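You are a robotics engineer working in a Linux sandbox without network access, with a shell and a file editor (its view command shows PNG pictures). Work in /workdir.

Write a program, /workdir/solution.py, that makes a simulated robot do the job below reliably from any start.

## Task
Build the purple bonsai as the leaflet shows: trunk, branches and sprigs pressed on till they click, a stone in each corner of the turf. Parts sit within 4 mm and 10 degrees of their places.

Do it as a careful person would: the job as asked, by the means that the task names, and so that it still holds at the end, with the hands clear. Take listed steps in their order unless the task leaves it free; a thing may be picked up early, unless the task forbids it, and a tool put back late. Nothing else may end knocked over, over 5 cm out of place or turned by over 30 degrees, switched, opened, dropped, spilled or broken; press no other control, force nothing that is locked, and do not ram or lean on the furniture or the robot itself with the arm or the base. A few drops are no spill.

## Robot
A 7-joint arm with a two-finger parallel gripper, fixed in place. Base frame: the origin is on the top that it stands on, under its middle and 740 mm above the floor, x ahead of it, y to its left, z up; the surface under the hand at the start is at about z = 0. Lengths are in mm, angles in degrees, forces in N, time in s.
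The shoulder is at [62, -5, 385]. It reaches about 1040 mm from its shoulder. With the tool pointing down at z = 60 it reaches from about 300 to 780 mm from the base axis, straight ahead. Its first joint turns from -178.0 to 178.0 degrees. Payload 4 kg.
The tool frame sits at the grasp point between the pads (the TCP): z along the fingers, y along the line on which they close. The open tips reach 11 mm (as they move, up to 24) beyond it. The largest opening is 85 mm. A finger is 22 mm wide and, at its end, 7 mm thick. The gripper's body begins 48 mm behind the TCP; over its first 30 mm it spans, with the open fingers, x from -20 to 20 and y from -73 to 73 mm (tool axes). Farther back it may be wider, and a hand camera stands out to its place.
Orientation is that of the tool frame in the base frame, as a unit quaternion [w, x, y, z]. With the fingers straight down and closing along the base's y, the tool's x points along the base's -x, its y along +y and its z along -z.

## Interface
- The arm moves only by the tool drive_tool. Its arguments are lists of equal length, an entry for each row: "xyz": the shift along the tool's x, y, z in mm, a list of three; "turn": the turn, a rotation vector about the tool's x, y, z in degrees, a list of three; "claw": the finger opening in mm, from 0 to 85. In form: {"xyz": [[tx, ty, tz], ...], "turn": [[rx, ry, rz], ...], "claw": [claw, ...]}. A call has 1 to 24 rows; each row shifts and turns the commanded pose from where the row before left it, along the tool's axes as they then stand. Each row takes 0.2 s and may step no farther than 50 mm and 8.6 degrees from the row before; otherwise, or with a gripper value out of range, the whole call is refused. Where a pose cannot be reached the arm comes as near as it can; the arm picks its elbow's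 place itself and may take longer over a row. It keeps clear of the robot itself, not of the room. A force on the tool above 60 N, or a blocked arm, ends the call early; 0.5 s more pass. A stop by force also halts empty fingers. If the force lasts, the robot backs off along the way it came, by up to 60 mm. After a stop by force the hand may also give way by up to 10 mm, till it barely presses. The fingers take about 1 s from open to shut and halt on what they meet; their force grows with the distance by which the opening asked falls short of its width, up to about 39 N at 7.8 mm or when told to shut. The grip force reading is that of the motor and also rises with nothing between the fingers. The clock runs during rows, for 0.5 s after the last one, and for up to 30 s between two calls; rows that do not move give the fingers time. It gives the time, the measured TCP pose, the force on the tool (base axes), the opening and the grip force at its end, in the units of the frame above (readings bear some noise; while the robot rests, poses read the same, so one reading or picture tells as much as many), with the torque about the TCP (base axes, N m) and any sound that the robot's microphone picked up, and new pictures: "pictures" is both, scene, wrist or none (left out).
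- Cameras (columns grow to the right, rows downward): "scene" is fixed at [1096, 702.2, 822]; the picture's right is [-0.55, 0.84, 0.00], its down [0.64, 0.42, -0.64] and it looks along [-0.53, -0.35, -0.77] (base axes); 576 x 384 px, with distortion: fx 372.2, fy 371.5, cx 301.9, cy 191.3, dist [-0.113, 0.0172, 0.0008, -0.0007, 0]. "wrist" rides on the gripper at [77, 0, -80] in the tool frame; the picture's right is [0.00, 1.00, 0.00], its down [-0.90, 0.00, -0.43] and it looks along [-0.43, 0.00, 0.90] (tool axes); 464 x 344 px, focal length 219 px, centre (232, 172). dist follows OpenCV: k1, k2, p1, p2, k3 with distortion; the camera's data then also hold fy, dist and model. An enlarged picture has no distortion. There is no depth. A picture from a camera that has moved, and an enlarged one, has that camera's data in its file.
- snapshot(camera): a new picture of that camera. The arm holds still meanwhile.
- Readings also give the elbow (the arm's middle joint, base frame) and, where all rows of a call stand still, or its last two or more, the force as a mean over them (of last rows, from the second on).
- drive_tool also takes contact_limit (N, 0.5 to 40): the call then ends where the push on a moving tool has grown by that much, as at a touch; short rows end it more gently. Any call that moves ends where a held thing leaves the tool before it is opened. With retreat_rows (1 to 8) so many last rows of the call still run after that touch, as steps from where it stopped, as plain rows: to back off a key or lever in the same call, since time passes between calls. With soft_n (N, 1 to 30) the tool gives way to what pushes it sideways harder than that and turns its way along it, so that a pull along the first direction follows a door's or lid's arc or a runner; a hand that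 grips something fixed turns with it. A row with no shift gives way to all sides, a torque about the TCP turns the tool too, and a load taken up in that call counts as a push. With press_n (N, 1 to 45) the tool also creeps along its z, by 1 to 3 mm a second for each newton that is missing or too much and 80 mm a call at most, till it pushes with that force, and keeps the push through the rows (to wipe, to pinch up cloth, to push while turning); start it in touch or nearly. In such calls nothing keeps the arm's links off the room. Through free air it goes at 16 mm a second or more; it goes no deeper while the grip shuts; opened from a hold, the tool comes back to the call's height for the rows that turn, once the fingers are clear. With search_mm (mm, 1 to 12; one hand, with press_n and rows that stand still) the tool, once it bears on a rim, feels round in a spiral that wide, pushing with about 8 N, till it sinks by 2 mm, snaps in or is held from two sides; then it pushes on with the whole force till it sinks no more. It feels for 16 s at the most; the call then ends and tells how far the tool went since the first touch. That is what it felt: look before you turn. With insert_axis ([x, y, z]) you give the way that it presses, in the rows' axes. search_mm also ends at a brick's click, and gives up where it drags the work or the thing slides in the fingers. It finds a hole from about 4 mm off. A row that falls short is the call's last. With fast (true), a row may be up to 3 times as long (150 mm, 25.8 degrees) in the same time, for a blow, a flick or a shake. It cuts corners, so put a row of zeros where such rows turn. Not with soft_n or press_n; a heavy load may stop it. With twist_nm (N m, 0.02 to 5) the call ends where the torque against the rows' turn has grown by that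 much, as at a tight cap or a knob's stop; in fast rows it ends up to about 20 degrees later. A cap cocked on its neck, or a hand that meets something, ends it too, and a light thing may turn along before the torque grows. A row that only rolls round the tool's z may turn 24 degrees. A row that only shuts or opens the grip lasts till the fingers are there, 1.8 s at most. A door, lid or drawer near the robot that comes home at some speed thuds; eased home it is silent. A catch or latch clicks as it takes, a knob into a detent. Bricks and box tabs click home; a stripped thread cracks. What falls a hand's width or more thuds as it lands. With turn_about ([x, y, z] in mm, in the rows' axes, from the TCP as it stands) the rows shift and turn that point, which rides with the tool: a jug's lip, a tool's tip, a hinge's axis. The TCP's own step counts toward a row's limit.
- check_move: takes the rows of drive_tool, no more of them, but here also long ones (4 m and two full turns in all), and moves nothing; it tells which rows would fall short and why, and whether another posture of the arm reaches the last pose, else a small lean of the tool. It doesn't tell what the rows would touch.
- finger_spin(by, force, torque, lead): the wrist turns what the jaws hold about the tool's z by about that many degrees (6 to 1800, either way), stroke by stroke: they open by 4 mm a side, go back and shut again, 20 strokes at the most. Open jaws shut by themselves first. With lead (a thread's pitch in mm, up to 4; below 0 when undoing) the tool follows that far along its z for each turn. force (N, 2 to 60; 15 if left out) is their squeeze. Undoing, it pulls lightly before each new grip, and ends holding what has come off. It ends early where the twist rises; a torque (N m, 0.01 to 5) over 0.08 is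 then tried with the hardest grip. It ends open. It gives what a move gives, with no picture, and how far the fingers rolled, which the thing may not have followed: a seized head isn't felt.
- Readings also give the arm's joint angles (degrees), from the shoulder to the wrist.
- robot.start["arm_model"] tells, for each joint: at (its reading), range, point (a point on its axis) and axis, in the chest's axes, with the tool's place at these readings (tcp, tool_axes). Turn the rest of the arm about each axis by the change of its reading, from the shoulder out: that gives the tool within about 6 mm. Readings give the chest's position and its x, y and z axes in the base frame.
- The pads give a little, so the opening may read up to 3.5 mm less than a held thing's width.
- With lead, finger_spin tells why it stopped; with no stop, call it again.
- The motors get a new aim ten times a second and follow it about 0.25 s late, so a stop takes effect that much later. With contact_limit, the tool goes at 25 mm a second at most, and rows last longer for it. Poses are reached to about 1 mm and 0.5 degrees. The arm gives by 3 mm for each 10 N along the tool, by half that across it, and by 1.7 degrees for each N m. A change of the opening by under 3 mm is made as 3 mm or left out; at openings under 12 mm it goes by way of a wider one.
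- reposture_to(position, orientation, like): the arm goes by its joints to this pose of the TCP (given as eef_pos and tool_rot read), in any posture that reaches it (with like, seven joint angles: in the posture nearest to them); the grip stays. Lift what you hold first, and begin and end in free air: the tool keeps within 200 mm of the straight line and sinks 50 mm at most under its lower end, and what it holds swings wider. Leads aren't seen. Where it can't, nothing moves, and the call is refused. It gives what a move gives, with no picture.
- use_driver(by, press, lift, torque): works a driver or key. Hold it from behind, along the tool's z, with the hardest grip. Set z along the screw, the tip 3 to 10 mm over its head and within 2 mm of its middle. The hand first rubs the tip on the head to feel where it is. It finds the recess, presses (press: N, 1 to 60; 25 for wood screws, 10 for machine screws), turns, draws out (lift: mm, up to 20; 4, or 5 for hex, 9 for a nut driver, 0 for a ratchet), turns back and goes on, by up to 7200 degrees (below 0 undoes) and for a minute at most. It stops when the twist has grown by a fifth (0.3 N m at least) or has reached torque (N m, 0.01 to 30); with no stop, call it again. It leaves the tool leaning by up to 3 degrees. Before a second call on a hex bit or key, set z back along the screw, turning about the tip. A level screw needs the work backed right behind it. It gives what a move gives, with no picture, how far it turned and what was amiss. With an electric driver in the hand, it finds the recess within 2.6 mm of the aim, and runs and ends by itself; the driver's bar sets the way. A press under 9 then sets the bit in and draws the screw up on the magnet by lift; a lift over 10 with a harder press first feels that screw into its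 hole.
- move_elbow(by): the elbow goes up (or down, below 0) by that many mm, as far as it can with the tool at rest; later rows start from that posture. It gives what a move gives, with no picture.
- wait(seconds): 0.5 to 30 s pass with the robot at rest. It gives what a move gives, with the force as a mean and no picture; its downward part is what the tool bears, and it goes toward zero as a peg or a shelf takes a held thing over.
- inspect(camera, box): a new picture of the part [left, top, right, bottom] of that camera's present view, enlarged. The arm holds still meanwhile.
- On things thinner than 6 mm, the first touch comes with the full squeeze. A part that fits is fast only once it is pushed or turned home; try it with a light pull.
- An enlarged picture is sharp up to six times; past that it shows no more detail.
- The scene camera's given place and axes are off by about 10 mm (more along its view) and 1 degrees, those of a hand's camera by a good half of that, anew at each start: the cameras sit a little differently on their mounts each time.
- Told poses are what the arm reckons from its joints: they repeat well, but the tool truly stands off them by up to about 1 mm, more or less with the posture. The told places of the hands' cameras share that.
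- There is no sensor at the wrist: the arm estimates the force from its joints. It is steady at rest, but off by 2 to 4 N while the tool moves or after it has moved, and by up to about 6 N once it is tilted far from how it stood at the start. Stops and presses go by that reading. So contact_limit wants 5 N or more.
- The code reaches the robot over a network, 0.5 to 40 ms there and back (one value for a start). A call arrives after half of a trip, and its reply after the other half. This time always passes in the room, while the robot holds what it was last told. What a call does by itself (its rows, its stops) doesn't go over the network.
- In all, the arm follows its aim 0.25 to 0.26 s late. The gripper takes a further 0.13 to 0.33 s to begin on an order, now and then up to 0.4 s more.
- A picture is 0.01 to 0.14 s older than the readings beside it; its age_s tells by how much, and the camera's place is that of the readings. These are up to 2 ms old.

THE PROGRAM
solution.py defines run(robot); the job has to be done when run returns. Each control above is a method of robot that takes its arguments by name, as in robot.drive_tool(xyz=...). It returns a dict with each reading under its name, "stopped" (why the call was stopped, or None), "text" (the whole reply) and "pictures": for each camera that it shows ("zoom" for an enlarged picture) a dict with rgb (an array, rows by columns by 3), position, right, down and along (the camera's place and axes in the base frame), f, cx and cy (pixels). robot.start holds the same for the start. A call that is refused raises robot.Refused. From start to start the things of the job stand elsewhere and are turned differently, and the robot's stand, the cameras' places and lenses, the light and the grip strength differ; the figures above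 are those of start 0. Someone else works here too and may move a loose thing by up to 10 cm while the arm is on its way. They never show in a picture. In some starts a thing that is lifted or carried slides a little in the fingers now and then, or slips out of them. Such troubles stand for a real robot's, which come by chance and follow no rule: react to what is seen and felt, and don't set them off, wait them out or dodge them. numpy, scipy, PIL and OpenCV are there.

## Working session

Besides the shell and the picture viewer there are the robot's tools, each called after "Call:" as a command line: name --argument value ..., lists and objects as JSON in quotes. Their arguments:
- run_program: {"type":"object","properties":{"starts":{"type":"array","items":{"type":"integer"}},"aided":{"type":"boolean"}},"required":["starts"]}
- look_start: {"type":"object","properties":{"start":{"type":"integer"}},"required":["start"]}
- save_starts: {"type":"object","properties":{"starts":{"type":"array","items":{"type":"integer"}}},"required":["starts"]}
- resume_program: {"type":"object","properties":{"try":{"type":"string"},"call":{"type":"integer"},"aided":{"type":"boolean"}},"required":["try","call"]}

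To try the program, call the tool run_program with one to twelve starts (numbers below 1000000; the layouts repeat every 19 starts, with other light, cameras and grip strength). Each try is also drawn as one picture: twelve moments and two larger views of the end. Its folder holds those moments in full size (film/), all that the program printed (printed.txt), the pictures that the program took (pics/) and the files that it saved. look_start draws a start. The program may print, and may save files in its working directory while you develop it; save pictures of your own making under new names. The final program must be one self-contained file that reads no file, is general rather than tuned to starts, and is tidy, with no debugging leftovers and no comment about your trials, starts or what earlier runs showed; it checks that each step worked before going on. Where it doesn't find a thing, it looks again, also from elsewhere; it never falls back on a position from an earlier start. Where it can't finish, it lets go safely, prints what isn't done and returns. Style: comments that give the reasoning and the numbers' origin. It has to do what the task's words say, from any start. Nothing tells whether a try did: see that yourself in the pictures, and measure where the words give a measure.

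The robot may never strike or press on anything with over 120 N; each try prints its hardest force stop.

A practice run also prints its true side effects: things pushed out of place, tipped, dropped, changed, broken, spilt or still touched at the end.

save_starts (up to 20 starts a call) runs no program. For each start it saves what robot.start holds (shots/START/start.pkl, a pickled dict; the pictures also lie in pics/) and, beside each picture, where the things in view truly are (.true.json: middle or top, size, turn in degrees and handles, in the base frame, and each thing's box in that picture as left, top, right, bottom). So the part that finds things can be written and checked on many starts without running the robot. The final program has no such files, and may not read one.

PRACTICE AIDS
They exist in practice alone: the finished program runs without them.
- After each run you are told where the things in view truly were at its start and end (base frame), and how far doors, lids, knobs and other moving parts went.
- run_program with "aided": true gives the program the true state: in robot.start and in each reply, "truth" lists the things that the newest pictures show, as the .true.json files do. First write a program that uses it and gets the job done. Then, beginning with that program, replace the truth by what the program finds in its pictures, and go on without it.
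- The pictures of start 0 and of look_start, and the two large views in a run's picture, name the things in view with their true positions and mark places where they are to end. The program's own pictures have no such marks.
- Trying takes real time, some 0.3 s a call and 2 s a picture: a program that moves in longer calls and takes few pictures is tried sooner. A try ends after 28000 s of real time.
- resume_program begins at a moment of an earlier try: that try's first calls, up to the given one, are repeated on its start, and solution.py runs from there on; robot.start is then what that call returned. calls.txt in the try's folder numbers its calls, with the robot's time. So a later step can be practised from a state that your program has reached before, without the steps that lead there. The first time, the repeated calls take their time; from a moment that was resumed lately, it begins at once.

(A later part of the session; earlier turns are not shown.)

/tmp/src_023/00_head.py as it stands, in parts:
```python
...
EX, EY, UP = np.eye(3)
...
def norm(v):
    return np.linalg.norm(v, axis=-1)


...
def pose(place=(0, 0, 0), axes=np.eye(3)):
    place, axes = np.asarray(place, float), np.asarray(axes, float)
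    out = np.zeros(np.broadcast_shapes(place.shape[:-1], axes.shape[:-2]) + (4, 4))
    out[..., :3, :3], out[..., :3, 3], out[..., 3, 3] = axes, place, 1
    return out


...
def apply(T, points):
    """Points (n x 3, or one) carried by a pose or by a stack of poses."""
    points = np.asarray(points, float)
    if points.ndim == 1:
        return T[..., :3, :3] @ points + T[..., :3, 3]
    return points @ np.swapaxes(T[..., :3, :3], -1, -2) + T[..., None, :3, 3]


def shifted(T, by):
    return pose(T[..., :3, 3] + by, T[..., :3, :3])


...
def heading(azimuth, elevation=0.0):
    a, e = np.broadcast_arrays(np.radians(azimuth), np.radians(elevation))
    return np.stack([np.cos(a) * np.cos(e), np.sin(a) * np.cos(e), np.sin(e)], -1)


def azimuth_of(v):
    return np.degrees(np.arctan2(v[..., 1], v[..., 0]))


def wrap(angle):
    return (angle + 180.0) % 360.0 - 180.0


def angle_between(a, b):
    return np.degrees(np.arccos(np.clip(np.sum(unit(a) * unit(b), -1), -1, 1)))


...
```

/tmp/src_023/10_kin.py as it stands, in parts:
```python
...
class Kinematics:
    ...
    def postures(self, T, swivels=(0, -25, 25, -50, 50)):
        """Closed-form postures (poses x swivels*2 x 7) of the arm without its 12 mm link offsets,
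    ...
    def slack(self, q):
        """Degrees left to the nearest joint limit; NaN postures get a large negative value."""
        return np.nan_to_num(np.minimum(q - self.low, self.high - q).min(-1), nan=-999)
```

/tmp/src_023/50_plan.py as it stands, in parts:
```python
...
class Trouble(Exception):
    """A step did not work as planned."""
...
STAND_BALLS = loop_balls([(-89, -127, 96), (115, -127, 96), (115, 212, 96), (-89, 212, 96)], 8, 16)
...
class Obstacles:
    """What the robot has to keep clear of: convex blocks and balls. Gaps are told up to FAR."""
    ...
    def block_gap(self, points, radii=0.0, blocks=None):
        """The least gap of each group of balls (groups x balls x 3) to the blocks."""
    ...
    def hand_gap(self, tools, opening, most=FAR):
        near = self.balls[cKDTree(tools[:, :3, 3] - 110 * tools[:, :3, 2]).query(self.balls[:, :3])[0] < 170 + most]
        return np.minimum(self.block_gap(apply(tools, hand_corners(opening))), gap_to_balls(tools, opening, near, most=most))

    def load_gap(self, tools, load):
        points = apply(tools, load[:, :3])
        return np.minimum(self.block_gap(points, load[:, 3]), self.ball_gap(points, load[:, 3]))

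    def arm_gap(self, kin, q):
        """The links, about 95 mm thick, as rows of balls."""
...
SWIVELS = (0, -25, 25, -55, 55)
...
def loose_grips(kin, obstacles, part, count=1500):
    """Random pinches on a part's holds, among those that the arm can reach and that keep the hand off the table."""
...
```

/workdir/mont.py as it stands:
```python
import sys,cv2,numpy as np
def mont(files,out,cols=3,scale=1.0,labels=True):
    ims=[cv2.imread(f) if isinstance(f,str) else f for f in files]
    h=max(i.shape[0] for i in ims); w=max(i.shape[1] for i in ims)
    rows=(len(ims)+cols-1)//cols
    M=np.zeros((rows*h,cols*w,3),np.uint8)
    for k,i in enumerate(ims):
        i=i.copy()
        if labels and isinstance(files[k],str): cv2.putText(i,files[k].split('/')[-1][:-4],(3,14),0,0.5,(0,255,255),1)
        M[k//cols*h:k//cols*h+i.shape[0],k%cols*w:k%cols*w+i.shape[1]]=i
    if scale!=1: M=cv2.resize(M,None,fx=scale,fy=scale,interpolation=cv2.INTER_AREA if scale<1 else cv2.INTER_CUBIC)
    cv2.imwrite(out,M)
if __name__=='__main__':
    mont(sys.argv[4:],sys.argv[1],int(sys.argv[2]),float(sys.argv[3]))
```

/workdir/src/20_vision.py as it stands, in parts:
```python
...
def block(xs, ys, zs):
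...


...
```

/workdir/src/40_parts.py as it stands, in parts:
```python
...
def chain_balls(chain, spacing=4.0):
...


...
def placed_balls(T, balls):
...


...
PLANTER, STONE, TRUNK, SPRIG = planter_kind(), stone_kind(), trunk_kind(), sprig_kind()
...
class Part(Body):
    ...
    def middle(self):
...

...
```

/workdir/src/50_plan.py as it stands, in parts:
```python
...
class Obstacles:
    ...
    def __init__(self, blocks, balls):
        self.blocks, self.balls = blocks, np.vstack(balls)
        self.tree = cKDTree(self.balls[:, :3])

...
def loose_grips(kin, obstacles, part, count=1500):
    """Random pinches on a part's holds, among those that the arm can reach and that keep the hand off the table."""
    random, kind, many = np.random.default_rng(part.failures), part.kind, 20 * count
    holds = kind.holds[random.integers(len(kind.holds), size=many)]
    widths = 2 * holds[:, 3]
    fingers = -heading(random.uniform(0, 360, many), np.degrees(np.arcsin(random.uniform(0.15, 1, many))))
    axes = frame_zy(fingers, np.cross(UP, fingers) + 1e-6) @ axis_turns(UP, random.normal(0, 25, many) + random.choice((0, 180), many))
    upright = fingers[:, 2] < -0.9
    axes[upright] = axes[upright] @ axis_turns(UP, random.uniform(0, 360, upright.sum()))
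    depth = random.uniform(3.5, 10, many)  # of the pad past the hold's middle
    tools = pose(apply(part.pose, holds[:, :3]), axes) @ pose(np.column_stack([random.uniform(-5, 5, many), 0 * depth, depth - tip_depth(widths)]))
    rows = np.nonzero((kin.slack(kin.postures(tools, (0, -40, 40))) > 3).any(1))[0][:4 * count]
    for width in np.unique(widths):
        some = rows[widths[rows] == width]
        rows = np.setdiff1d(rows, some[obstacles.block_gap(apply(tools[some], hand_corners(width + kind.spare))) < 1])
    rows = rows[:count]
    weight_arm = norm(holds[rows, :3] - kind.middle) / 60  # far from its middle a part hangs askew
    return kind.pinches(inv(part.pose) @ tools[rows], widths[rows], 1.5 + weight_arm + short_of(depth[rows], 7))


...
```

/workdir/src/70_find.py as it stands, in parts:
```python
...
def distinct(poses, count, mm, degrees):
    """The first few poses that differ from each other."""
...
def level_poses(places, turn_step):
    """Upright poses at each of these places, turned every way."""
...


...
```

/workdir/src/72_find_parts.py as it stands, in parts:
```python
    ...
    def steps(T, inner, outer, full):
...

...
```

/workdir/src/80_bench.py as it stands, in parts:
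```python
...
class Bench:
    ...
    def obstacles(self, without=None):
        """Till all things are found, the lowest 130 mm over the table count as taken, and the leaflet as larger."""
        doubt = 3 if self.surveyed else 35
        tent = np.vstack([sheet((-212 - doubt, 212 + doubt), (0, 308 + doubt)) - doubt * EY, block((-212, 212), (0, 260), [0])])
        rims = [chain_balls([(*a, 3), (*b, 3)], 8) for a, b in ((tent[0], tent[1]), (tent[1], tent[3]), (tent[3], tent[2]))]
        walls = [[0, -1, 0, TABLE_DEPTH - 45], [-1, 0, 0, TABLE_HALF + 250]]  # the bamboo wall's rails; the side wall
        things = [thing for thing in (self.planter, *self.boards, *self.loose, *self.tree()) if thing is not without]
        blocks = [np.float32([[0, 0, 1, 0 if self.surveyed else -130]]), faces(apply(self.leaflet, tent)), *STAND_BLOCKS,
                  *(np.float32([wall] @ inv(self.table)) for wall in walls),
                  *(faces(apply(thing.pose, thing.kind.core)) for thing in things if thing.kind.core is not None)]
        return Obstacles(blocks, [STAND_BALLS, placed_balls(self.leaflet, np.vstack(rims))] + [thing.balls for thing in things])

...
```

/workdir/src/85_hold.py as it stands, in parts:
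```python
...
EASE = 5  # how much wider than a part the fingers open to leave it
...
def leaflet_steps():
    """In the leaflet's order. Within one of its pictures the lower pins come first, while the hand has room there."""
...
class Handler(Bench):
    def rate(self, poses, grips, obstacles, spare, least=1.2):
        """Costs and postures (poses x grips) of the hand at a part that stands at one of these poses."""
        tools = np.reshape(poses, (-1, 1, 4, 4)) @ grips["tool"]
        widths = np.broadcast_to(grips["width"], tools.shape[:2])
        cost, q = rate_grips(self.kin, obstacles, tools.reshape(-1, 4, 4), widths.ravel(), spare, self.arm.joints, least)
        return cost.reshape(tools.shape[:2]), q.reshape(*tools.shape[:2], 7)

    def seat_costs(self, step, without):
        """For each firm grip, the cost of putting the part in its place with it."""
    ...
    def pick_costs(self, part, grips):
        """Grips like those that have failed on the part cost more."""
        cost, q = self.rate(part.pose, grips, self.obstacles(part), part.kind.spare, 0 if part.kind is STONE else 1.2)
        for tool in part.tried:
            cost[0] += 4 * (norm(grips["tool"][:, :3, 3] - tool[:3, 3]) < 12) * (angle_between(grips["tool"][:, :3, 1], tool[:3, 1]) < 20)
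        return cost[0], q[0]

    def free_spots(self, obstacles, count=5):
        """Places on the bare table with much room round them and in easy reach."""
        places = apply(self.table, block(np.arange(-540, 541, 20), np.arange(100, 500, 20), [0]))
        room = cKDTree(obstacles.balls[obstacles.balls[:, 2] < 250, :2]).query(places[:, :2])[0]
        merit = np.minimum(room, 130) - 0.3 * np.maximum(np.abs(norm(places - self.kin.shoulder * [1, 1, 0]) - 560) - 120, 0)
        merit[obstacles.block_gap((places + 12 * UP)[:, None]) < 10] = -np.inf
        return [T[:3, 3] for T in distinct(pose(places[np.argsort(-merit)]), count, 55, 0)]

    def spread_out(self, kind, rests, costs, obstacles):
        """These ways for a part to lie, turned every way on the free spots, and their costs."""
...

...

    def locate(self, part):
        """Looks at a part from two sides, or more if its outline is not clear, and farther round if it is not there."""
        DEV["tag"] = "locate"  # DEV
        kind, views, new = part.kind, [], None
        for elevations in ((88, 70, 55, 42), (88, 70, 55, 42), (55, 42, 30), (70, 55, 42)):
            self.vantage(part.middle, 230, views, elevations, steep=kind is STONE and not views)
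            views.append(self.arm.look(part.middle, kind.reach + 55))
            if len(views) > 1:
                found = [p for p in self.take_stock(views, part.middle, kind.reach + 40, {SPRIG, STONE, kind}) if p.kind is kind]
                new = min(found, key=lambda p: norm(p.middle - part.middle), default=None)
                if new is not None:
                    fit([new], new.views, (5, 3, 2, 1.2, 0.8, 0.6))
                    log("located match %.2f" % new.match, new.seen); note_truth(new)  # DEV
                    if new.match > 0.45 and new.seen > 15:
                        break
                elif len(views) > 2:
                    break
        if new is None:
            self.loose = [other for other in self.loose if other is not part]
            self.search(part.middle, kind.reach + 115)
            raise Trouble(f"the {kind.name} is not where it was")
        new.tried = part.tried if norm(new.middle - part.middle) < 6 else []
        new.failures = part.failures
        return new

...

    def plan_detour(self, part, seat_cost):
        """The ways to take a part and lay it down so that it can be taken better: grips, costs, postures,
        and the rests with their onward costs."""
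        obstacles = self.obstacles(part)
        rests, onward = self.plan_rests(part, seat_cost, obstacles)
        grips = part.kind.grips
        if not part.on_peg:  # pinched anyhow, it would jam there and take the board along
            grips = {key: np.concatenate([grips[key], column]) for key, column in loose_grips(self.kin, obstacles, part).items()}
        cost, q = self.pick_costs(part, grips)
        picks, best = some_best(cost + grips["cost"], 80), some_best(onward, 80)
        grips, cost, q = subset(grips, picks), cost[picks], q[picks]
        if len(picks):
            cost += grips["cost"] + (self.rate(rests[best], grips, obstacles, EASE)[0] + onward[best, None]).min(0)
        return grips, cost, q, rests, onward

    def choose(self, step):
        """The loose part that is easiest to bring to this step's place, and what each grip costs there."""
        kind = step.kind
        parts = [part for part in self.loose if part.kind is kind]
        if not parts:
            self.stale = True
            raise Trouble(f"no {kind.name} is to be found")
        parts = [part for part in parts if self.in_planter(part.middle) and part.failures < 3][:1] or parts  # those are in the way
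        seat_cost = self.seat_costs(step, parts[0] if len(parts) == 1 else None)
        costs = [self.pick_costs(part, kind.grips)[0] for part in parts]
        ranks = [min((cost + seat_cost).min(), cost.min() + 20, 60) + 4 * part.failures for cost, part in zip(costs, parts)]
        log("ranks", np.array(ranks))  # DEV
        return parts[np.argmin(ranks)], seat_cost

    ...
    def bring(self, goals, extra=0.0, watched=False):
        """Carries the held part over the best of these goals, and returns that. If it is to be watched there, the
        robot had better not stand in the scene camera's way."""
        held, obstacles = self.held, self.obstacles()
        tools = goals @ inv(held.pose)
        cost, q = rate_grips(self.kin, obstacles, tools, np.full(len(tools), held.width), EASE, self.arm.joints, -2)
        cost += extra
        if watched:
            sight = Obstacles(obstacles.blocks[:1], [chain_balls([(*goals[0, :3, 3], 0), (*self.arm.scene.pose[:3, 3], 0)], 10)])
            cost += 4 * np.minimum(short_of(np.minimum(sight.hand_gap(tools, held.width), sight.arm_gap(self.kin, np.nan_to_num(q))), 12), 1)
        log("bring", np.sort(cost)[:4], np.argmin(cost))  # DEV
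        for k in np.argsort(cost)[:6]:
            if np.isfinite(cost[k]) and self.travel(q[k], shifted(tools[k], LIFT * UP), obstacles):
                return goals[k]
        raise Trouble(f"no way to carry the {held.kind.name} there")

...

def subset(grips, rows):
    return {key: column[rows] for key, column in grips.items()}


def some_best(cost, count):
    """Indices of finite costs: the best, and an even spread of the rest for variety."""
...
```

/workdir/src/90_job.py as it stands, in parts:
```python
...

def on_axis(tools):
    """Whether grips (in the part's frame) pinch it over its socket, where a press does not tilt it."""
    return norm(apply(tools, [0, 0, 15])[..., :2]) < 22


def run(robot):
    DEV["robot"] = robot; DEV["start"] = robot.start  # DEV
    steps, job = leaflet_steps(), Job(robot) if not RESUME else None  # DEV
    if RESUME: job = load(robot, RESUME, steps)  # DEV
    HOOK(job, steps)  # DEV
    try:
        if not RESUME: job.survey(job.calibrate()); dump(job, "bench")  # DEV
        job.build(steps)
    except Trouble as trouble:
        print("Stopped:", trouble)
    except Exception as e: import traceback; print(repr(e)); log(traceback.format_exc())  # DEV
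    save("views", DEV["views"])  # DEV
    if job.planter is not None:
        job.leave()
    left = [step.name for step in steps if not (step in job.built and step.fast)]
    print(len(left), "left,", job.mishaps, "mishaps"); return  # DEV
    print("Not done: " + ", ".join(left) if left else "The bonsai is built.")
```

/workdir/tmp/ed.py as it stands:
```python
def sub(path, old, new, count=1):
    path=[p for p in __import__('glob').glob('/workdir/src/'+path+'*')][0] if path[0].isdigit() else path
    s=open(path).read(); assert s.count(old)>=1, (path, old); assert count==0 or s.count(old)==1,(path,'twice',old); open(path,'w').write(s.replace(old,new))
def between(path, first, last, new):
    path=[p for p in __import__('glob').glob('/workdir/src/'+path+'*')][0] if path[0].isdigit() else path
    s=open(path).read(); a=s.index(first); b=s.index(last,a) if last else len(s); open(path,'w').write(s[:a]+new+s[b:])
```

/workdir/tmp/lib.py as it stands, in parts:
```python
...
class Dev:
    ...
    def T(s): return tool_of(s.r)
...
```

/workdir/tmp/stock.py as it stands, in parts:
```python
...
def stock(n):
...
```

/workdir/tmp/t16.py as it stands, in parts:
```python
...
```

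```bash
cd /workdir && cat > tmp/x3.py <<'E'
import sys; sys.path.insert(0,'/workdir/tmp')
from stock import *
for n,name in ((2,'long'),(9,'long'),(18,'long'),(4,'long')):
    job=stock(n); p=[p for p in job.loose if p.kind.name.startswith(name)][0]
    job.loose=[q for q in job.loose if q.kind is not TRUNK and q.kind is not STONE]
    g=p.kind.grips; T=p.pose@g['tool']; ob=job.obstacles(p)
    sl=job.kin.slack(job.kin.postures(T,SWIVELS)).max(1); reach=sl>3
    hg=np.array([ob.hand_gap(T[k:k+1],g['width'][k]+12,8)[0] for k in range(len(T))])
    print(n,name,p.pose[:3,3].round(),'az',azimuth_of(p.pose[:3,0]).round(),'radial',azimuth_of(p.pose[:3,3]-job.kin.shoulder).round(),'planter',job.planter.pose[:3,3].round())
    for k in np.nonzero(reach&(hg>-3))[0][::3]:
        t=T[k:k+1]; w=g['width'][k]+12
        hs=[ob.hand_gap(t@pose([0,0,-b]),w,20)[0] for b in (0,20,45,70)]
        q=job.kin.postures(t,SWIVELS)[0]; ok=job.kin.slack(q)>3
        print('    turn %4.0f lean %3.0f camup %.1f'%(azimuth_of(g['tool'][k,:3,2]),angle_between(g['tool'][k,:3,2],-UP),t[0,2,0]),np.round(hs,1),'arm',ob.arm_gap(job.kin,q[ok]).round(), 'q',q[ok][0].round())
E
python tmp/x3.py
```

```text
2 long [821. 245.  15.] az 11.0 radial 18.0 planter [527. 241.  -0.]
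    turn    0 lean  45 camup -0.7 [ 3.  2.  2. 11.] arm [40. 40. 40. 40. 40. 40. 40. 40. 40. 40.] q [ 20.  69.  -0.  75. 140.  10.  33.]
    turn   45 lean  45 camup -0.7 [ 7. 12. 19. 20.] arm [40. 40. 40. -5. 40. 40. 40. 40. -5. 40.] q [  5.  76.  -0.  56. -65.  38. -78.]
    turn  -15 lean  45 camup -0.7 [ 1.  2.  2. 11.] arm [40. 40. 40. 40. 40. 40. 40. 40. 40. 40.] q [26. 71. -0. 70. 90. 20. 67.]
    turn   30 lean  45 camup -0.7 [-0.3  8.  20.  20. ] arm [40. 40. 40.  6. 40. 40. 40. 40.  6. 40.] q [  9.  74.  -0.  66. -84.  22. -72.]
    turn  -15 lean  45 camup -0.7 [-0.2  2.   2.   3. ] arm [40. 40. 40. 40. 40. 40. 40. 40. 40. 40.] q [26. 73. -0. 67. 88. 20. 70.]
    turn   30 lean  30 camup -0.5 [ 6. 14. 20. 20.] arm [40. 40. 40. 40. 40. 40. 40. 40. 40.] q [  12.   74.   -0.   50.  -26.   33. -132.]
    turn  -15 lean  30 camup -0.5 [ 1. 13. 20. 20.] arm [40. 40. 40. 40. 40. 40. 40. 40. 40.] q [ 23.  74.  -0.  51.  25.  32. 135.]
    turn   30 lean  30 camup -0.5 [ 0.2 10.  20.  20. ] arm [40. 40. 40. 40. 40. 40. 40. 40. 40.] q [  12.   75.   -0.   49.  -26.   34. -132.]
    turn  -15 lean  30 camup -0.5 [ 0.3  7.  20.  20. ] arm [40. 40. 40. 40. 40. 40. 40. 40. 40.] q [ 23.  75.  -0.  50.  24.  32. 135.]
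    turn  -15 lean  15 camup -0.2 [ 1. 15. 20. 20.] arm [40. 40. 40. 40. 40. 40. 40. 40. 40.] q [ 20.  90.  -0.   6.   6.  72. 155.]
    turn  -15 lean  15 camup 0.2 [ 1. 15. 20. 20.] arm [40. 40. 40. 40. 40. 40. 40. 40. 40.] q [ 20.  90.  -0.   6.   6.  72. -25.]
    turn   -0 lean  15 camup 0.2 [ 2.  9. 20. 20.] arm [40. 40. 40. 40. 40. 40. 40.] q [19. 88. -0. 13.  2. 66. -8.]
    turn  -15 lean  30 camup 0.5 [ 1. 13. 20. 20.] arm [40. 40. 40. 40. 40. 40. 40. 40. 40.] q [ 23.  74.  -0.  51.  25.  32. -45.]
    turn   30 lean  30 camup 0.5 [ 6. 14. 20. 20.] arm [40. 40. 40. 40. 40. 40. 40. 40. 40.] q [ 12.  74.  -0.  50. -26.  33.  48.]
    turn  -15 lean  30 camup 0.5 [ 0.3  7.  20.  20. ] arm [40. 40. 40. 40. 40. 40. 40. 40. 40.] q [ 23.  75.  -0.  50.  24.  32. -45.]
    turn   30 lean  30 camup 0.5 [ 0.2 10.  20.  20. ] arm [40. 40. 40. 40. 40. 40. 40. 40. 40.] q [ 12.  75.  -0.  49. -26.  34.  48.]
    turn  -15 lean  45 camup 0.7 [ 1. 17. 20. 20.] arm [40. 40. 40. 40. 40. 40. 40. 40. 40. 40.] q [  26.   71.   -0.   70.   90.   20. -113.]
    turn   30 lean  45 camup 0.7 [ 6. 17. 20. 20.] arm [40. 40. 40. -4. 40. 40. 40. 40. -4. 40.] q [  9.  72.  -0.  69. -86.  22. 110.]
    turn  -30 lean  45 camup 0.7 [-0.4  6.  20.  20. ] arm [40. 40. 40. 40. 40. 40. 40. 40. 40. 40.] q [  30.   77.   -0.   56.   66.   35. -101.]
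    turn   15 lean  45 camup 0.7 [-0.1  6.  20.  20. ] arm [40. 40. 40. 30. 40. 40. 40. 40. 30. 40.] q [  15.   71.   -0.   72. -126.   10.  135.]
    turn   60 lean  45 camup 0.7 [-0.3  8.  16.  19. ] arm [40. 40. 40. 40. 40. 40. 40. 40. 40. 40.] q [  3.  87.  -0.  30. -51.  58.  94.]
    turn   -0 lean  60 camup 0.8 [2. 9. 3. 3.] arm [40. 40. 40. 40. 40. 40. 40. 40.] q [   7.   77.  -24.   84.  160.   42. -145.]
    turn   45 lean  60 camup 0.9 [ 6.  6. 13. 20.] arm [ 22.  24.  19. -43.  13.  22.  24.  18. -43.  13.] q [  1.  81.  -0.  61. -94.  45. 133.]
    turn   -0 lean  60 camup 0.8 [0.6 4.  3.  3. ] arm [40. 40. 39. 40. 40. 40. 40. 39.] q [   7.   78.  -24.   81.  160.   41. -144.]
    turn   45 lean  60 camup 0.9 [ 0.2  6.   6.  20. ] arm [ 26.  28.  23. -33.  17.  26.  28.  22. -33.  17.] q [  1.  82.  -0.  59. -94.  45. 131.]
9 long [836. 170.  14.] az -12.0 radial 12.0 planter [426. 260.  -0.]
    turn    0 lean  45 camup -0.7 [ 7. 16. 20. 20.] arm [40. 40. 40. 40. 40. 40. 40. 40. 40. 40.] q [21. 71. -0. 71. 91. 21. 63.]
    turn   45 lean  45 camup -0.7 [ 1. 15. 20. 20.] arm [ 40.  32.  40. -53.  40.  40.  32.  40. -53.  40.] q [  4.  71.  -0.  72. -96.  21. -62.]
    turn    0 lean  45 camup -0.7 [-1.9  8.  20.  20. ] arm [40. 40. 40. 40. 40. 40. 40. 40. 40. 40.] q [21. 73. -0. 68. 89. 21. 66.]
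    turn   45 lean  45 camup -0.7 [-2.4  4.  20.  20. ] arm [ 40.  39.  40. -44.  40.  40.  39.  40. -44.  40.] q [  4.  73.  -0.  69. -95.  21. -64.]
    turn    0 lean  30 camup -0.5 [ 4.7 13.  20.  20. ] arm [40. 40. 40. 40. 40. 40. 40. 40. 40.] q [ 18.  73.  -0.  53.  26.  31. 131.]
    turn   45 lean  30 camup -0.5 [ 0. 11. 20. 20.] arm [40. 40. 40. 40. 40. 40. 40.  7. 40.] q [   6.   73.   -0.   54.  -29.   30. -131.]
    turn    0 lean  30 camup -0.5 [-1.4  9.  20.  20. ] arm [40. 40. 40. 40. 40. 40. 40. 40. 40.] q [ 18.  74.  -0.  52.  26.  31. 131.]
    turn   45 lean  30 camup -0.5 [-1.8  5.  20.  20. ] arm [40. 40. 40. 40. 40. 40. 40. 11. 40.] q [   7.   74.   -0.   53.  -28.   30. -132.]
    turn    0 lean  15 camup -0.2 [ 7. 16. 20. 20.] arm [40. 40. 40. 40. 40. 40. 40. 40. 40.] q [ 15.  85.  -0.  17.   6.  65. 152.]
    turn   45 lean  15 camup -0.2 [ 1. 13. 20. 20.] arm [40. 40. 40. 40. 40. 40. 40. 40. 40.] q [   9.   86.   -0.   17.   -8.   65. -153.]
    turn   30 lean  15 camup -0.2 [-0.  8. 20. 20.] arm [40. 40. 40. 40. 40. 40. 40.] q [  11.   84.   -0.   22.   -3.   61. -171.]
    turn   30 lean  15 camup 0.2 [ 3. 14. 20. 20.] arm [40. 40. 40. 40. 40. 40. 40.] q [11. 83. -0. 24. -3. 60.  9.]
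    turn   15 lean  15 camup 0.2 [-0.1  9.  20.  20. ] arm [40. 40. 40. 40. 40. 40. 40.] q [ 13.  84.  -0.  22.   1.  61. -10.]
    turn  -15 lean  30 camup 0.5 [ 4.9 13.  20.  20. ] arm [40. 40. 40. 40. 40. 40. 40. 40. 40.] q [ 21.  77.  -0.  43.  30.  44. -66.]
    turn   30 lean  30 camup 0.5 [ 3. 11. 20. 20.] arm [40. 40. 40. 22. 40. 40. 40. 40. 22. 40.] q [ 10.  71.  -0.  59. -13.  22.  19.]
    turn  -15 lean  30 camup 0.5 [-1.3  9.  20.  20. ] arm [40. 40. 40. 40. 40. 40. 40. 40. 40.] q [ 20.  78.  -0.  42.  30.  44. -66.]
    turn   30 lean  30 camup 0.5 [-1.8  6.  20.  20. ] arm [40. 40. 40. 26. 40. 40. 40. 40. 26. 40.] q [ 10.  73.  -0.  57. -13.  22.  19.]
    turn  -15 lean  45 camup 0.7 [ 6. 16. 20. 20.] arm [40. 40. 40. 40. 40. 40. 40. 40. 40. 40.] q [  25.   75.   -0.   59.   67.   36. -105.]
    turn   30 lean  45 camup 0.7 [ 3. 14. 20. 20.] arm [ 40.  40.  40. -25.  40.  40.  40.  40. -25.  40.] q [   9.   69.   -0.   77. -143.   12.  150.]
    turn  -30 lean  45 camup 0.7 [-1.9  5.  20.  20. ] arm [40. 40. 40. 40. 40. 40. 40. 40. 40. 40.] q [ 27.  85.  -0.  35.  52.  55. -98.]
    turn   15 lean  45 camup 0.7 [-2.1  6.  20.  20. ] arm [40. 40. 40. 25. 40. 40. 40. 40. 25. 40.] q [  15.   71.   -0.   74.  137.   11. -147.]
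    turn   60 lean  45 camup 0.7 [-2.1  5.  20.  20. ] arm [ 33.  21.  30. -49.  24.  33.  21.  29. -49.  24.] q [ -0.  77.   0.  57. -70.  35. 105.]
    turn   -0 lean  60 camup 0.8 [ 4.8 13.  20.  20. ] arm [40. 40. 40. 40. 40. 40. 40. 40. 40.] q [  24.   76.   -0.   78.  128.   39. -156.]
    turn   45 lean  60 camup 0.9 [ 1.  11.  19.4 15.3] arm [ 19.  16. -85.  10.  19.   7.  16. -85.  10.] q [   1.   76.   -0.   79. -132.   40.  157.]
    turn   -0 lean  60 camup 0.8 [-1.3  7.  20.  20. ] arm [40. 40. 40. 40. 40. 40. 40. 40. 40.] q [  24.   77.   -0.   75.  128.   38. -155.]
    turn   45 lean  60 camup 0.9 [-1.7  2.  18.  17.2] arm [ 21.  17. -76.  12.  21.  14.  17. -76.  12.] q [   1.   78.   -0.   76. -132.   39.  156.]
    turn   -0 lean  75 camup 1.0 [ 0.4  6.2 13.5 20. ] arm [14. 18. 22.  6. 14. 18. 10. 22.  6.] q [  26.   86.   -0.   74.  137.   58. -166.]
18 long [419. 721.  14.] az 35.0 radial 64.0 planter [272. 495.  -0.]
    turn    0 lean  45 camup -0.7 [ 0. -2. -2.  8.] arm [40. 40. 32. 40.  3. 40. 40. 32. 40.  3.] q [74. 73. -0. 64. 78. 26. 73.]
    turn   45 lean  45 camup -0.7 [-2.  6. 18. 19.] arm [40. 40. 40. 14. 40. 40. 40. 40. 14. 40.] q [  57.   71.   -0.   71. -101.   17.  -62.]
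    turn    0 lean  45 camup -0.7 [-1.7 -2.  -2.  -1. ] arm [40. 40. 35. 40.  7. 40. 40. 35. 40.  7.] q [73. 75. -0. 62. 77. 26. 76.]
    turn  -30 lean  45 camup -0.7 [-2.  8. 20. 20.] arm [40. 40. 40. 40. 35. 40. 40. 40. 40. 35.] q [79. 94. -0. 15. 47. 67. 89.]
    turn   15 lean  30 camup -0.5 [ 4. 15. 20. 20.] arm [40. 40. 40. 33. 40. 40. 40. 40. 33.] q [ 67.  73.  -0.  53.  17.  27. 150.]
    turn  -15 lean  30 camup -0.5 [ 4. 14. 20. 20.] arm [40. 40. 40. 40. 36. 40. 40. 40. 36.] q [ 73.  82.  -0.  33.  29.  52. 112.]
    turn   30 lean  30 camup -0.5 [-1.3 10.  20.  20. ] arm [40. 40. 40. 40. 40. 40. 40. 40.] q [ 53.  76. -26.  54.  42.  28. 158.]
    turn   15 lean  15 camup -0.2 [ 4. 15. 20. 20.] arm [40. 40. 40. 40. 40. 40. 40. 40. 40.] q [ 65.  89.  -0.   8.   3.  69. 165.]
    turn   15 lean  15 camup 0.2 [ 4. 15. 20. 20.] arm [40. 40. 40. 40. 40. 40. 40. 40. 40.] q [ 65.  89.  -0.   8.   3.  69. -15.]
    turn  -15 lean  30 camup 0.5 [ 4. 14. 20. 20.] arm [40. 40. 40. 40. 36. 40. 40. 40. 36.] q [ 73.  82.  -0.  33.  29.  52. -68.]
    turn   30 lean  30 camup 0.5 [ 4. 15. 20. 20.] arm [40. 40. 40. 40. 40. 40. 40. 40. 40.] q [63. 73. -0. 55. -4. 24.  6.]
    turn   -0 lean  30 camup 0.5 [-1.3  9.  20.  20. ] arm [40. 40. 40. 40. 31. 40. 40. 40. 40. 31.] q [ 70.  77.  -0.  45.  27.  37. -53.]
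    turn   45 lean  30 camup 0.5 [-1.3 10.  20.  20. ] arm [40. 40. 40. 40. 40. 40. 40. 40. 40.] q [ 59.  75.  -0.  50. -22.  30.  38.]
    turn   -0 lean  45 camup 0.7 [ 5. 18. 20. 20.] arm [40. 40. 32. 40.  3. 40. 40. 32. 40.  3.] q [  74.   73.   -0.   64.   78.   26. -107.]
    turn   45 lean  45 camup 0.7 [-2.  6. 18. 19.] arm [40. 40. 40. 14. 40. 40. 40. 40. 14. 40.] q [  57.   71.   -0.   71. -101.   17.  118.]
    turn   -0 lean  45 camup 0.7 [-1.7  8.  20.  20. ] arm [40. 40. 35. 40.  7. 40. 40. 35. 40.  7.] q [  73.   75.   -0.   62.   77.   26. -105.]
    turn   45 lean  45 camup 0.7 [-2.  3. 13. 19.] arm [40. 40. 40. 23. 40. 40. 40. 40. 23. 40.] q [ 57.  73.  -0.  68. -98.  17. 115.]
    turn   -0 lean  60 camup 0.9 [ 4.  5. -1. -1.] arm [ 40.  40.  20.  40.  40.  40.  20.  40. -11.] q [  77.   78.   -0.   71.  116.   39. -147.]
    turn  -15 lean  60 camup 0.9 [-1.2  7.  16.  17. ] arm [40. 40. 18. 40. -4. 40. 40. 18. 40. -4.] q [  81.   85.   -0.   51.   85.   48. -125.]
    turn  -15 lean  75 camup 1.0 [-2.  0.  0. -6.] arm [  9.   8.   8.  10. -10.   9.   9.   8.  10. -10.] q [  84.   92.   -0.   49.  100.   61. -140.]
4 long [808. 268.  14.] az -9.0 radial 20.0 planter [520. 240.  -1.]
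    turn   30 lean  45 camup -0.7 [0. 0. 0. 9.] arm [40. 40. 40. 40. 40. 40. 40. 40. 40. 40.] q [  19.   69.   -0.   78. -169.   10.  -10.]
    turn   45 lean  45 camup -0.7 [-1.5  6.  14.  16. ] arm [40. 40. 40. 20. 40. 40. 40. 40. 20. 40.] q [  13.   72.   -0.   72. -106.   17.  -58.]
    turn    0 lean  15 camup -0.2 [-1.  0.  8. 15.] arm [40. 40. 40. 40. 40. 40. 40. 40. 40.] q [ 23.  87.  -0.  13.   8.  69. 146.]
    turn   -0 lean  15 camup 0.2 [-1.  0.  8. 15.] arm [40. 40. 40. 40. 40. 40. 40. 40. 40.] q [ 23.  87.  -0.  13.   8.  69. -34.]
    turn  -30 lean  30 camup 0.5 [ 1.  3.  7. 11.] arm [40. 40. 40. 40. 40. 40. 40. 40. 40.] q [ 30.  92.  -0.   8.  28.  72. -76.]
    turn   30 lean  45 camup 0.7 [ 0.  6. 10. 20.] arm [40. 40. 40. 40. 40. 40. 40. 40. 40. 40.] q [  19.   69.   -0.   78. -169.   10.  170.]
    turn   45 lean  45 camup 0.7 [-1.5  6.  14.  18. ] arm [40. 40. 40. 20. 40. 40. 40. 40. 20. 40.] q [  13.   72.   -0.   72. -106.   17.  122.]
```

```bash
cd /workdir && python - <<'E'
import sys; sys.path.insert(0,'tmp')
from ed import *
sub('80','''        return Obstacles(blocks, [STAND_BALLS, placed_balls(self.leaflet, np.vstack(rims))] + [thing.balls for thing in things])''',
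'''        balls = np.vstack([STAND_BALLS, placed_balls(self.leaflet, np.vstack(rims))] + [thing.balls for thing in things])
        if without is not None and without.on_peg:  # the peg inside it is in nobody's way
            balls = balls[norm(balls[:, :3] - apply(without.pose, [0, 0, 6])) > 13]
        return Obstacles(blocks, balls)''')
sub('50','self.blocks, self.balls = blocks, np.vstack(balls)','self.blocks, self.balls = blocks, balls')
sub('85','[chain_balls([(*goals[0, :3, 3], 0), (*self.arm.scene.pose[:3, 3], 0)], 10)])','chain_balls([(*goals[0, :3, 3], 0), (*self.arm.scene.pose[:3, 3], 0)], 10))')
E
cat > tmp/x3.py <<'E'
import sys; sys.path.insert(0,'/workdir/tmp')
from stock import *
print('rests',[(round(float(angle_between(T[:3,2],UP))),round(float(azimuth_of(T[2,:3]))),s) for T,s in zip(*TRUNK.rests)])
for n in (3,10,12,9):
    job=stock(n); steps=leaflet_steps(); job.built=steps[:4]; job.loose=[q for q in job.loose if q.kind is not STONE]
    p=[p for p in job.loose if p.kind is TRUNK][0]; ob=job.obstacles(p); sc=job.seat_costs(steps[4],p)
    print(n,p.middle.round(),'dist',norm(p.middle-job.kin.shoulder).round(),'tilt',angle_between(p.pose[:3,2],UP).round(),azimuth_of(p.pose[2,:3]).round(),'axis az-radial',wrap(azimuth_of(p.pose[:3,2])-azimuth_of(p.middle)).round(),'seat',np.isfinite(sc).sum(),'spots',np.round(job.free_spots(ob)).tolist())
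    g,tot,q,rests,on=job.plan_detour(p,sc)
    for T,_ in zip(*TRUNK.rests):
        r=angle_between(rests[:,2,:3],T[2,:3])<3
        c=job.rate(rests[r],g,ob,EASE)[0]
        print('   rest',round(float(azimuth_of(T[2,:3]))),r.sum(),'onward',np.sort(on[r])[[0,5,15]].round(1) if r.sum()>15 else '','placeable',np.isfinite(c).any(1).sum(),'best',(c+on[r,None]).min(initial=99).round(1))
    for k in np.argsort(tot)[:4]: t=p.pose@g['tool'][k]; print('    grip',g['tool'][k,:3,3].round(),g['width'][k],'elev',(90-angle_between(-t[:3,2],UP)).round(),'tot',tot[k].round(1))
E
python tmp/x3.py
```

```text
rests [(74, -128, np.False_), (72, -55, np.False_), (89, 98, np.False_)]
3 [ 777. -617.   35.] dist 1008.0 tilt 89.0 75.0 axis az-radial 74.0 seat 648 spots [[352.0, -276.0, 0.0], [394.0, -318.0, 0.0], [436.0, -361.0, 0.0], [478.0, -404.0, 0.0], [535.0, -404.0, 0.0]]
   rest -128 3 onward  placeable 0 best 99.0
   rest -55 2 onward  placeable 0 best 99.0
   rest 98 0 onward  placeable 0 best 99.0
    grip [14. 48. 94.] 24.0 elev 27.0 tot inf
    grip [11. 47. 93.] 24.0 elev 32.0 tot inf
    grip [14. 46. 95.] 24.0 elev 24.0 tot inf
    grip [12. 47. 90.] 24.0 elev 31.0 tot inf
10 [931. 326.  47.] dist 989.0 tilt 92.0 83.0 axis az-radial 13.0 seat 628 spots [[529.0, -50.0, 0.0], [469.0, -49.0, 0.0], [629.0, -32.0, 0.0], [868.0, -76.0, 0.0], [570.0, -11.0, 0.0]]
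   rest -128 17 onward [ 1.8  6.2 25. ] placeable 0 best 99.0
   rest -55 17 onward [ 1.6  1.9 25. ] placeable 0 best 99.0
   rest 98 14 onward  placeable 5 best 25.8
    grip [ 3. 54. 89.] 21.0 elev 43.0 tot 28.9
    grip [ 4. 50. 86.] 21.0 elev 39.0 tot 28.9
    grip [-3. 49. 83.] 21.0 elev 21.0 tot 29.1
    grip [-3. 47. 81.] 21.0 elev 30.0 tot 29.1
12 [1027.  172.   33.] dist 1043.0 tilt 90.0 99.0 axis az-radial -97.0 seat 636 spots [[584.0, 33.0, 0.0], [543.0, 72.0, 0.0], [623.0, 73.0, 0.0], [462.0, 392.0, 0.0], [904.0, 14.0, 0.0]]
   rest -128 32 onward [ 1.7  3.6 25. ] placeable 0 best 99.0
   rest -55 32 onward [1.3 1.4 1.5] placeable 0 best 99.0
   rest 98 19 onward [ 4.3 25.  25. ] placeable 1 best 25.9
    grip [-20.  45.  97.] 27.0 elev 27.0 tot 30.9
    grip [-16.  48. 102.] 21.0 elev 28.0 tot 31.5
    grip [-18.  45. 104.] 27.0 elev 24.0 tot inf
9 [1020.   86.   41.] dist 1024.0 tilt 95.0 100.0 axis az-radial 19.0 seat 678 spots [[636.0, 316.0, 0.0], [615.0, 196.0, 0.0], [637.0, 376.0, 0.0], [616.0, 256.0, 0.0], [595.0, 137.0, 0.0]]
   rest -128 60 onward [1.4 1.4 1.6] placeable 0 best 99.0
   rest -55 60 onward [1.6 1.7 2.1] placeable 0 best 99.0
   rest 98 60 onward [ 3.8  4.2 25. ] placeable 32 best 4.7
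    grip [ 2. 53. 84.] 21.0 elev 38.0 tot 10.6
    grip [ 3. 41. 73.] 17.0 elev 42.0 tot 10.8
    grip [-0. 50. 85.] 21.0 elev 39.0 tot 11.0
    grip [ 3. 54. 83.] 21.0 elev 33.0 tot 11.1
```

```bash
cd /workdir && cat > tmp/e1.py <<'E'
from ed import *
between('85','    def free_spots(','    def locate(','''    def spread_out(self, kind, rests, costs, obstacles, count=5):
        """These ways for a part to lie, turned every way on the places of the bare table that have the most room
        round them and are in easy reach, and their costs."""
        places = apply(self.table, block(np.arange(-540, 541, 20), np.arange(100, 500, 20), [0]))
        room = cKDTree(obstacles.balls[obstacles.balls[:, 2] < 250, :2]).query(places[:, :2])[0]
        merit = np.minimum(room, 130) - 0.3 * np.maximum(np.abs(norm(places[:, :2] - self.kin.shoulder[:2]) - 560) - 120, 0)
        merit[obstacles.block_gap((places + 12 * UP)[:, None]) < 10] = -np.inf
        spots = np.array(distinct(pose(places[np.argsort(-merit)]), count, 55, 0))
        rests = level_poses(spots[:, :3, 3], 30)[:, None] @ rests
        costs, rests = np.broadcast_to(costs, rests.shape[:2]).ravel(), rests.reshape(-1, 4, 4)
        free = obstacles.load_gap(shifted(rests, 9 * UP), kind.balls) > 6
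        return rests[free], costs[free]

''')
between('85','    def plan_detour(','    def choose(','''    def plan_detour(self, part, seat_cost):
        """The ways to take a part and lay it down so that it can be taken better: grips, costs, postures,
        and the rests with their onward costs."""
        kind, obstacles, finals = part.kind, self.obstacles(part), some_best(seat_cost, 60)
        grips = {key: np.concatenate([kind.grips[key], column]) for key, column in loose_grips(self.kin, obstacles, part).items()}
        cost, q = self.pick_costs(part, grips)
        cost += grips["cost"]
        picks = some_best(cost, 60)
        if not len(picks) or not len(finals):
            raise Trouble(f"the {kind.name} is out of reach")
        grips, cost, q = subset(grips, picks), cost[picks], q[picks]
        for spots in (5, 35):
            # A shaky rest is hardly worth a try once the part has had to be taken up again.
            rests, risk = self.spread_out(kind, kind.rests[0], kind.rests[1] * 5.0 * part.failures, obstacles, spots)
            total = self.rate(rests, grips, obstacles, EASE)[0] + cost
            useful = some_best(total.min(1) + risk, 200)
            rests, total = rests[useful], total[useful]
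            onward = (self.rate(rests, subset(kind.grips, finals), obstacles, kind.spare)[0] + seat_cost[finals]).min(1)
            # A poor rest may still lead to a better one, the more likely the nearer it is.
            onward = np.minimum(onward, 20 + norm(rests[:, :3, 3] - self.kin.shoulder) / 100) + risk[useful]
            total = (total + onward[:, None]).min(0, initial=np.inf)
            if total.min() < 16:
                break
        return grips, total, q, rests, onward

''')
sub('85','''        for tool in part.tried:''','''        cost[0] += 12 * part.on_peg * ~on_axis(grips["tool"])  # pinched far from its socket, it tends to jam on the peg
        for tool in part.tried:''')
sub('85','''        return cost.reshape(tools.shape[:2]), q.reshape''','''        return cost.reshape(tools.shape[:2]), q.reshape''')
s=open('/workdir/src/90_job.py').read(); a=s.index('def on_axis'); b=s.index('def run(')
open('/workdir/src/90_job.py','w').write(s[:a]+s[b:])
sub('85','def subset(',s[a:b]+'def subset(')
E
cd tmp; python e1.py; cd ..; grep -n "def distinct" -A10 src/70_find.py; grep -n "def level_poses" -A6 src/*.py; (timeout 550 python tmp/t16.py 2 3 4 0 1 & timeout 550 python tmp/t16.py 9 10 12 18; wait)
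```

```text
24:def distinct(poses, count, mm, degrees):
25-    """The first few poses that differ from each other."""
26-    kept = []
27-    for T in poses:
28-        if len(kept) < count and all(np.any(np.greater(gap(T, other), (mm, degrees))) for other in kept):
29-            kept.append(T)
30-    return kept
31-
32-
33-def level_poses(places, turn_step):
34-    """Upright poses at each of these places, turned every way."""
src/70_find.py:33:def level_poses(places, turn_step):
src/70_find.py-34-    """Upright poses at each of these places, turned every way."""
src/70_find.py-35-    turns = axis_turns(UP, np.arange(0, 360, turn_step))
src/70_find.py-36-    return pose(np.reshape(places, (-1, 1, 3)), turns).reshape(-1, 4, 4)
src/70_find.py-37-
src/70_find.py-38-
src/70_find.py-39-def around(place, reach, step):
9 st2 st2 st2 st2 tr[28:R9] lo[70:R4] sh[66:R6] fo[89:R3] sp2 sp2 sp2 sp2 sp2 sp7 sp[62:R5] sp[74:R6] sp[74:R6] sp[3:R8]
10 st2 st2 st2 st3 tr[62:R14] lo[73:R4] sh[88:R5] fo[76:R7] sp2 sp2 sp2 sp3 sp3 sp4 sp[68:R6] sp7 sp[17:R7] sp[3:R10]
12 st2 st2 st2 st2 tr[3:R35] lo[65:R4] sh[16:R9] fo[69:R6] sp2 sp2 sp2 sp2 sp2 sp3 sp[64:R6] sp3 sp3 sp[61:R4]
18 st2 st2 st2 st2 tr[64:R9] lo[74:R5] sh[67:R6] fo[80:R6] sp2 sp3 sp3 sp4 sp4 sp6 sp6 sp[64:R6] sp[42:R7] sp[61:R6]
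2 st2 st2 st2 st2 tr[12:R9] lo[61:R4] sh[73:R18](8s) fo[71:R6] sp2 sp2 sp2 sp2 sp2 sp2 sp[62:R5] sp3 sp3 sp[54:R5]
3 st2 st2 st2 st4 tr[9:R36] lo[63:R6] sh[69:R5] fo[33:R7] sp2 sp2 sp2 sp2 sp2 sp2 sp3 sp2 sp3 sp[61:R4]
4 st2 st2 st2 st2 tr[18:R11] lo[52:R5] sh2 fo[63:R6] sp2 sp2 sp2 sp2 sp2 sp2 sp[65:R6] sp2 sp[63:R5] sp[35:R5]
0 st2 st2 st3 st4 tr4 lo[67:R4] sh2 fo[66:R6] sp1 sp2 sp2 sp2 sp3 sp3 sp[64:R28](14s) sp3 sp5 sp[22:R7]
1 st2 st2 st3 st3 tr[3:R11] lo[64:R4] sh[2:R6] fo[69:R5] sp2 sp2 sp2 sp2 sp2 sp2 sp5 sp2 sp[65:R4] sp[61:R8]
```

```bash
cd /workdir && cat > tmp/x3.py <<'E'
import sys; sys.path.insert(0,'/workdir/tmp')
from stock import *
import dev
for n in (12,3,1,9):
    job=stock(n); steps=leaflet_steps(); job.built=steps[:4]; job.loose=[q for q in job.loose if q.kind is not STONE]
    p=[p for p in job.loose if p.kind is TRUNK][0]; ob=job.obstacles(p); sc=job.seat_costs(steps[4],p)
    for count in (1500,6000):
        g=loose_grips(job.kin,ob,p,count); c=job.pick_costs(p,g)[0]
        keep=job.loose; job.loose=[p]; c2=job.pick_costs(p,g)[0]; job.loose=keep
        print(n,count,len(c),np.isfinite(c).sum(),'w/o others',np.isfinite(c2).sum())
    T=p.pose@g['tool']
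    for name,cc in (('with',c),('without',c2)):
        f=np.isfinite(cc); pin=apply(g['tool'][f],[0,0,15]); cl=distinct(pose(pin),8,20,0)
        print('  ',name,[(t[:3,3].round().astype(int).tolist(),int((norm(pin-t[:3,3])<20).sum()),int((90-angle_between(-T[f][norm(pin-t[:3,3])<20][:,:3,2],UP)).max())) for t in cl])
job=stock(0); steps=leaflet_steps()
for k in range(8,18):
    job.built=steps[:k]; sc=job.seat_costs(steps[k],None); g=SPRIG.grips; f=np.isfinite(sc)
    print(steps[k].name,f.sum(),sc.min().round(1),sorted(set(angle_between(g['tool'][f][:,:3,2],-UP).round().astype(int).tolist())))
E
python tmp/x3.py
```

```text
12 1500 4 3 w/o others 4
12 6000 14 8 w/o others 10
   with [([-5, 40, 94], 8, 37)]
   without [([-5, 40, 94], 10, 37)]
3 1500 12 9 w/o others 9
3 6000 33 25 w/o others 26
   with [([3, 42, 98], 25, 44)]
   without [([3, 42, 98], 26, 44)]
1 1500 48 3 w/o others 46
1 6000 161 13 w/o others 152
   with [([-3, 39, 98], 13, 39)]
   without [([-3, 42, 97], 134, 39), ([-41, 3, 60], 18, 34)]
9 1500 77 28 w/o others 45
9 6000 322 134 w/o others 195
   with [([-3, 38, 96], 96, 40), ([-37, -1, 56], 9, 44), ([2, 2, 10], 23, 60), ([1, 29, 76], 23, 44)]
   without [([-2, 45, 99], 136, 40), ([-37, -1, 56], 10, 44), ([0, 26, 76], 31, 44), ([3, 2, 9], 27, 60)]
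sprig 1 on the forked branch 480 0.6 [0, 15, 30, 45, 60, 75]
sprig 2 on the forked branch 528 0.6 [0, 15, 30, 45, 60, 75]
sprig 3 on the forked branch 696 0.8 [0, 15, 30, 45, 60, 75, 90, 105]
sprig 1 on the trunk 720 0.6 [0, 15, 30, 45, 60, 75, 90, 105]
sprig 1 on the long branch 624 0.7 [0, 15, 30, 45, 60, 75, 90]
sprig 2 on the long branch 528 0.7 [0, 15, 30, 45, 60, 75]
sprig 3 on the long branch 240 1.3 [0, 15, 30]
sprig 1 on the short branch 720 0.6 [0, 15, 30, 45, 60, 75, 90, 105]
sprig 2 on the short branch 336 1.0 [0, 15, 30, 45, 60]
sprig 3 on the short branch 336 0.8 [0, 15, 30, 45]
```

```bash
cd /workdir && cat > tmp/e1.py <<'E'
from ed import *
sub('50','''    """Random pinches on a part's holds, among those that the arm can reach and that keep the hand off the table."""
    random, kind, many = np.random.default_rng(part.failures), part.kind, 20 * count
''','''    """Random pinches on a part's holds, among those that the arm can reach and that keep the hand off the table.
    Near the end of its reach few will do, and only fingers that point away from the shoulder."""
    way = part.middle - kin.shoulder
    far = np.clip((norm(way) - 800) / 200, 0, 1)
    random, kind, many = np.random.default_rng(part.failures), part.kind, int((20 + 50 * far) * count)
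''')
sub('50','''    fingers = -heading(random.uniform(0, 360, many), np.degrees(np.arcsin(random.uniform(0.15, 1, many))))''',
'''    fingers = heading(azimuth_of(way) + random.uniform(-1, 1, many) * (180 - 135 * far), -np.degrees(np.arcsin(random.uniform(0.15, 1, many))))''')
E
cd tmp; python e1.py; cd ..; cat > tmp/t16.py <<'E'
# planning dry run on stored survey data
import sys; sys.path.insert(0,'/workdir/tmp')
from stock import *
lo,hi=map(int,os.environ.get('R','0,99').split(','))
for n in [int(a) for a in sys.argv[1:]]:
    job=stock(n); out=[]
    for i,step in enumerate(leaflet_steps()[:hi+1]):
        t0=time.time(); parts=[p for p in job.loose if p.kind is step.kind]
        if not parts: out.append('MISSING'); job.built.append(step); continue
        part,sc=job.choose(step); txt=step.kind.name[:2]
        for rep in range(3*(i>=lo)):
            d=(job.pick_costs(part,part.kind.grips)[0]+sc).min(); part.failures+=1
            if d<=9: txt+='%.0f'%d; break
            try: g,tot,q,rests,on=job.plan_detour(part,sc)
            except Trouble: txt+='[none %.0f]'%d+str(part.middle.round().astype(int).tolist()); break
            if tot.min()+3>=d: txt+='%.0f(R%.0f)'%(d,tot.min()); break
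            txt+='[%d:R%.0f]'%(len(tot),tot.min()); k=np.argmin(tot)
            r=np.argmin(job.rate(rests,subset(g,[k]),job.obstacles(part),EASE)[0][:,0]+on); part.pose=rests[r]
        out.append(txt+('(%.0fs)'%(time.time()-t0) if time.time()-t0>12 else '')); job.loose.remove(part); job.built.append(step)
    print(n,' '.join(out))
E
(R=4,4 timeout 550 python tmp/t16.py 3 12 1 10 & R=14,14 timeout 550 python tmp/t16.py 0; wait)
```

```text
3 st st st st tr[11:R32][66:R9]5
12 st st st st tr[8:R13]4
1 st st st st tr[18:R10]4
10 st st st st tr[64:R12]4
0 st st st st tr lo sh fo sp sp sp sp sp sp sp[61:R28][60:R28][60:R27](33s)
```

```bash
cd /workdir && cat > tmp/x3.py <<'E'
import sys; sys.path.insert(0,'/workdir/tmp')
from stock import *
job=stock(0); steps=leaflet_steps()
for s in steps[:14]:
    p=job.choose(s)[0]; job.loose.remove(p); job.built.append(s)
p,sc=job.choose(steps[14]); g=SPRIG.grips; lean=angle_between(g['tool'][:,:3,2],-UP).round(); cam=g['tool'][:,2,0].round(1); dep=g['cost']
import collections
print(sorted(collections.Counter((int(l),float(c),round(float(x),1)) for l,c,x in zip(lean,cam,sc) if np.isfinite(x)).items()))
ob=job.obstacles(p); print([q.middle.round().tolist() for q in job.loose])
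rests,risk=job.spread_out(SPRIG,SPRIG.rests[0][:1],np.zeros(1),ob,35); print(len(rests))
c=job.rate(rests,g,ob,14)[0]
for l in range(0,91,15):
    for s in (1,-1):
        m=(lean==l)&(np.sign(cam)==s); print(l,s,np.isfinite(c[:,m]).any(1).sum(),c[:,m].min(initial=99).round(1),end=' | ')
E
python tmp/x3.py
```

```text
[((0, 0.0, 2.6), 6), ((0, 0.0, 2.7), 18), ((0, 0.0, 3.0), 6), ((0, 0.0, 3.1), 18), ((15, -0.3, 1.3), 18), ((15, -0.3, 1.4), 6), ((15, -0.3, 1.7), 24), ((15, 0.3, 2.7), 18), ((15, 0.3, 2.8), 6), ((15, 0.3, 3.1), 18), ((15, 0.3, 3.2), 6), ((30, -0.5, 1.8), 24), ((30, -0.5, 2.4), 18), ((30, -0.5, 2.5), 6), ((30, 0.5, 3.6), 6), ((30, 0.5, 3.7), 18), ((30, 0.5, 4.2), 6), ((30, 0.5, 4.3), 18)]
[[341.0, 186.0, 21.0], [263.0, 213.0, 35.0], [340.0, 87.0, 21.0], [40.0, 354.0, 21.0]]
306
0 1 0 99.0 | 0 -1 0 99.0 | 15 1 0 99.0 | 15 -1 0 99.0 | 30 1 0 99.0 | 30 -1 19 0.9 | 45 1 56 0.8 | 45 -1 63 0.8 | 60 1 98 0.7 | 60 -1 120 0.7 | 75 1 141 0.7 | 75 -1 163 0.6 | 90 1 184 0.7 | 90 -1 184 0.6 | 
```

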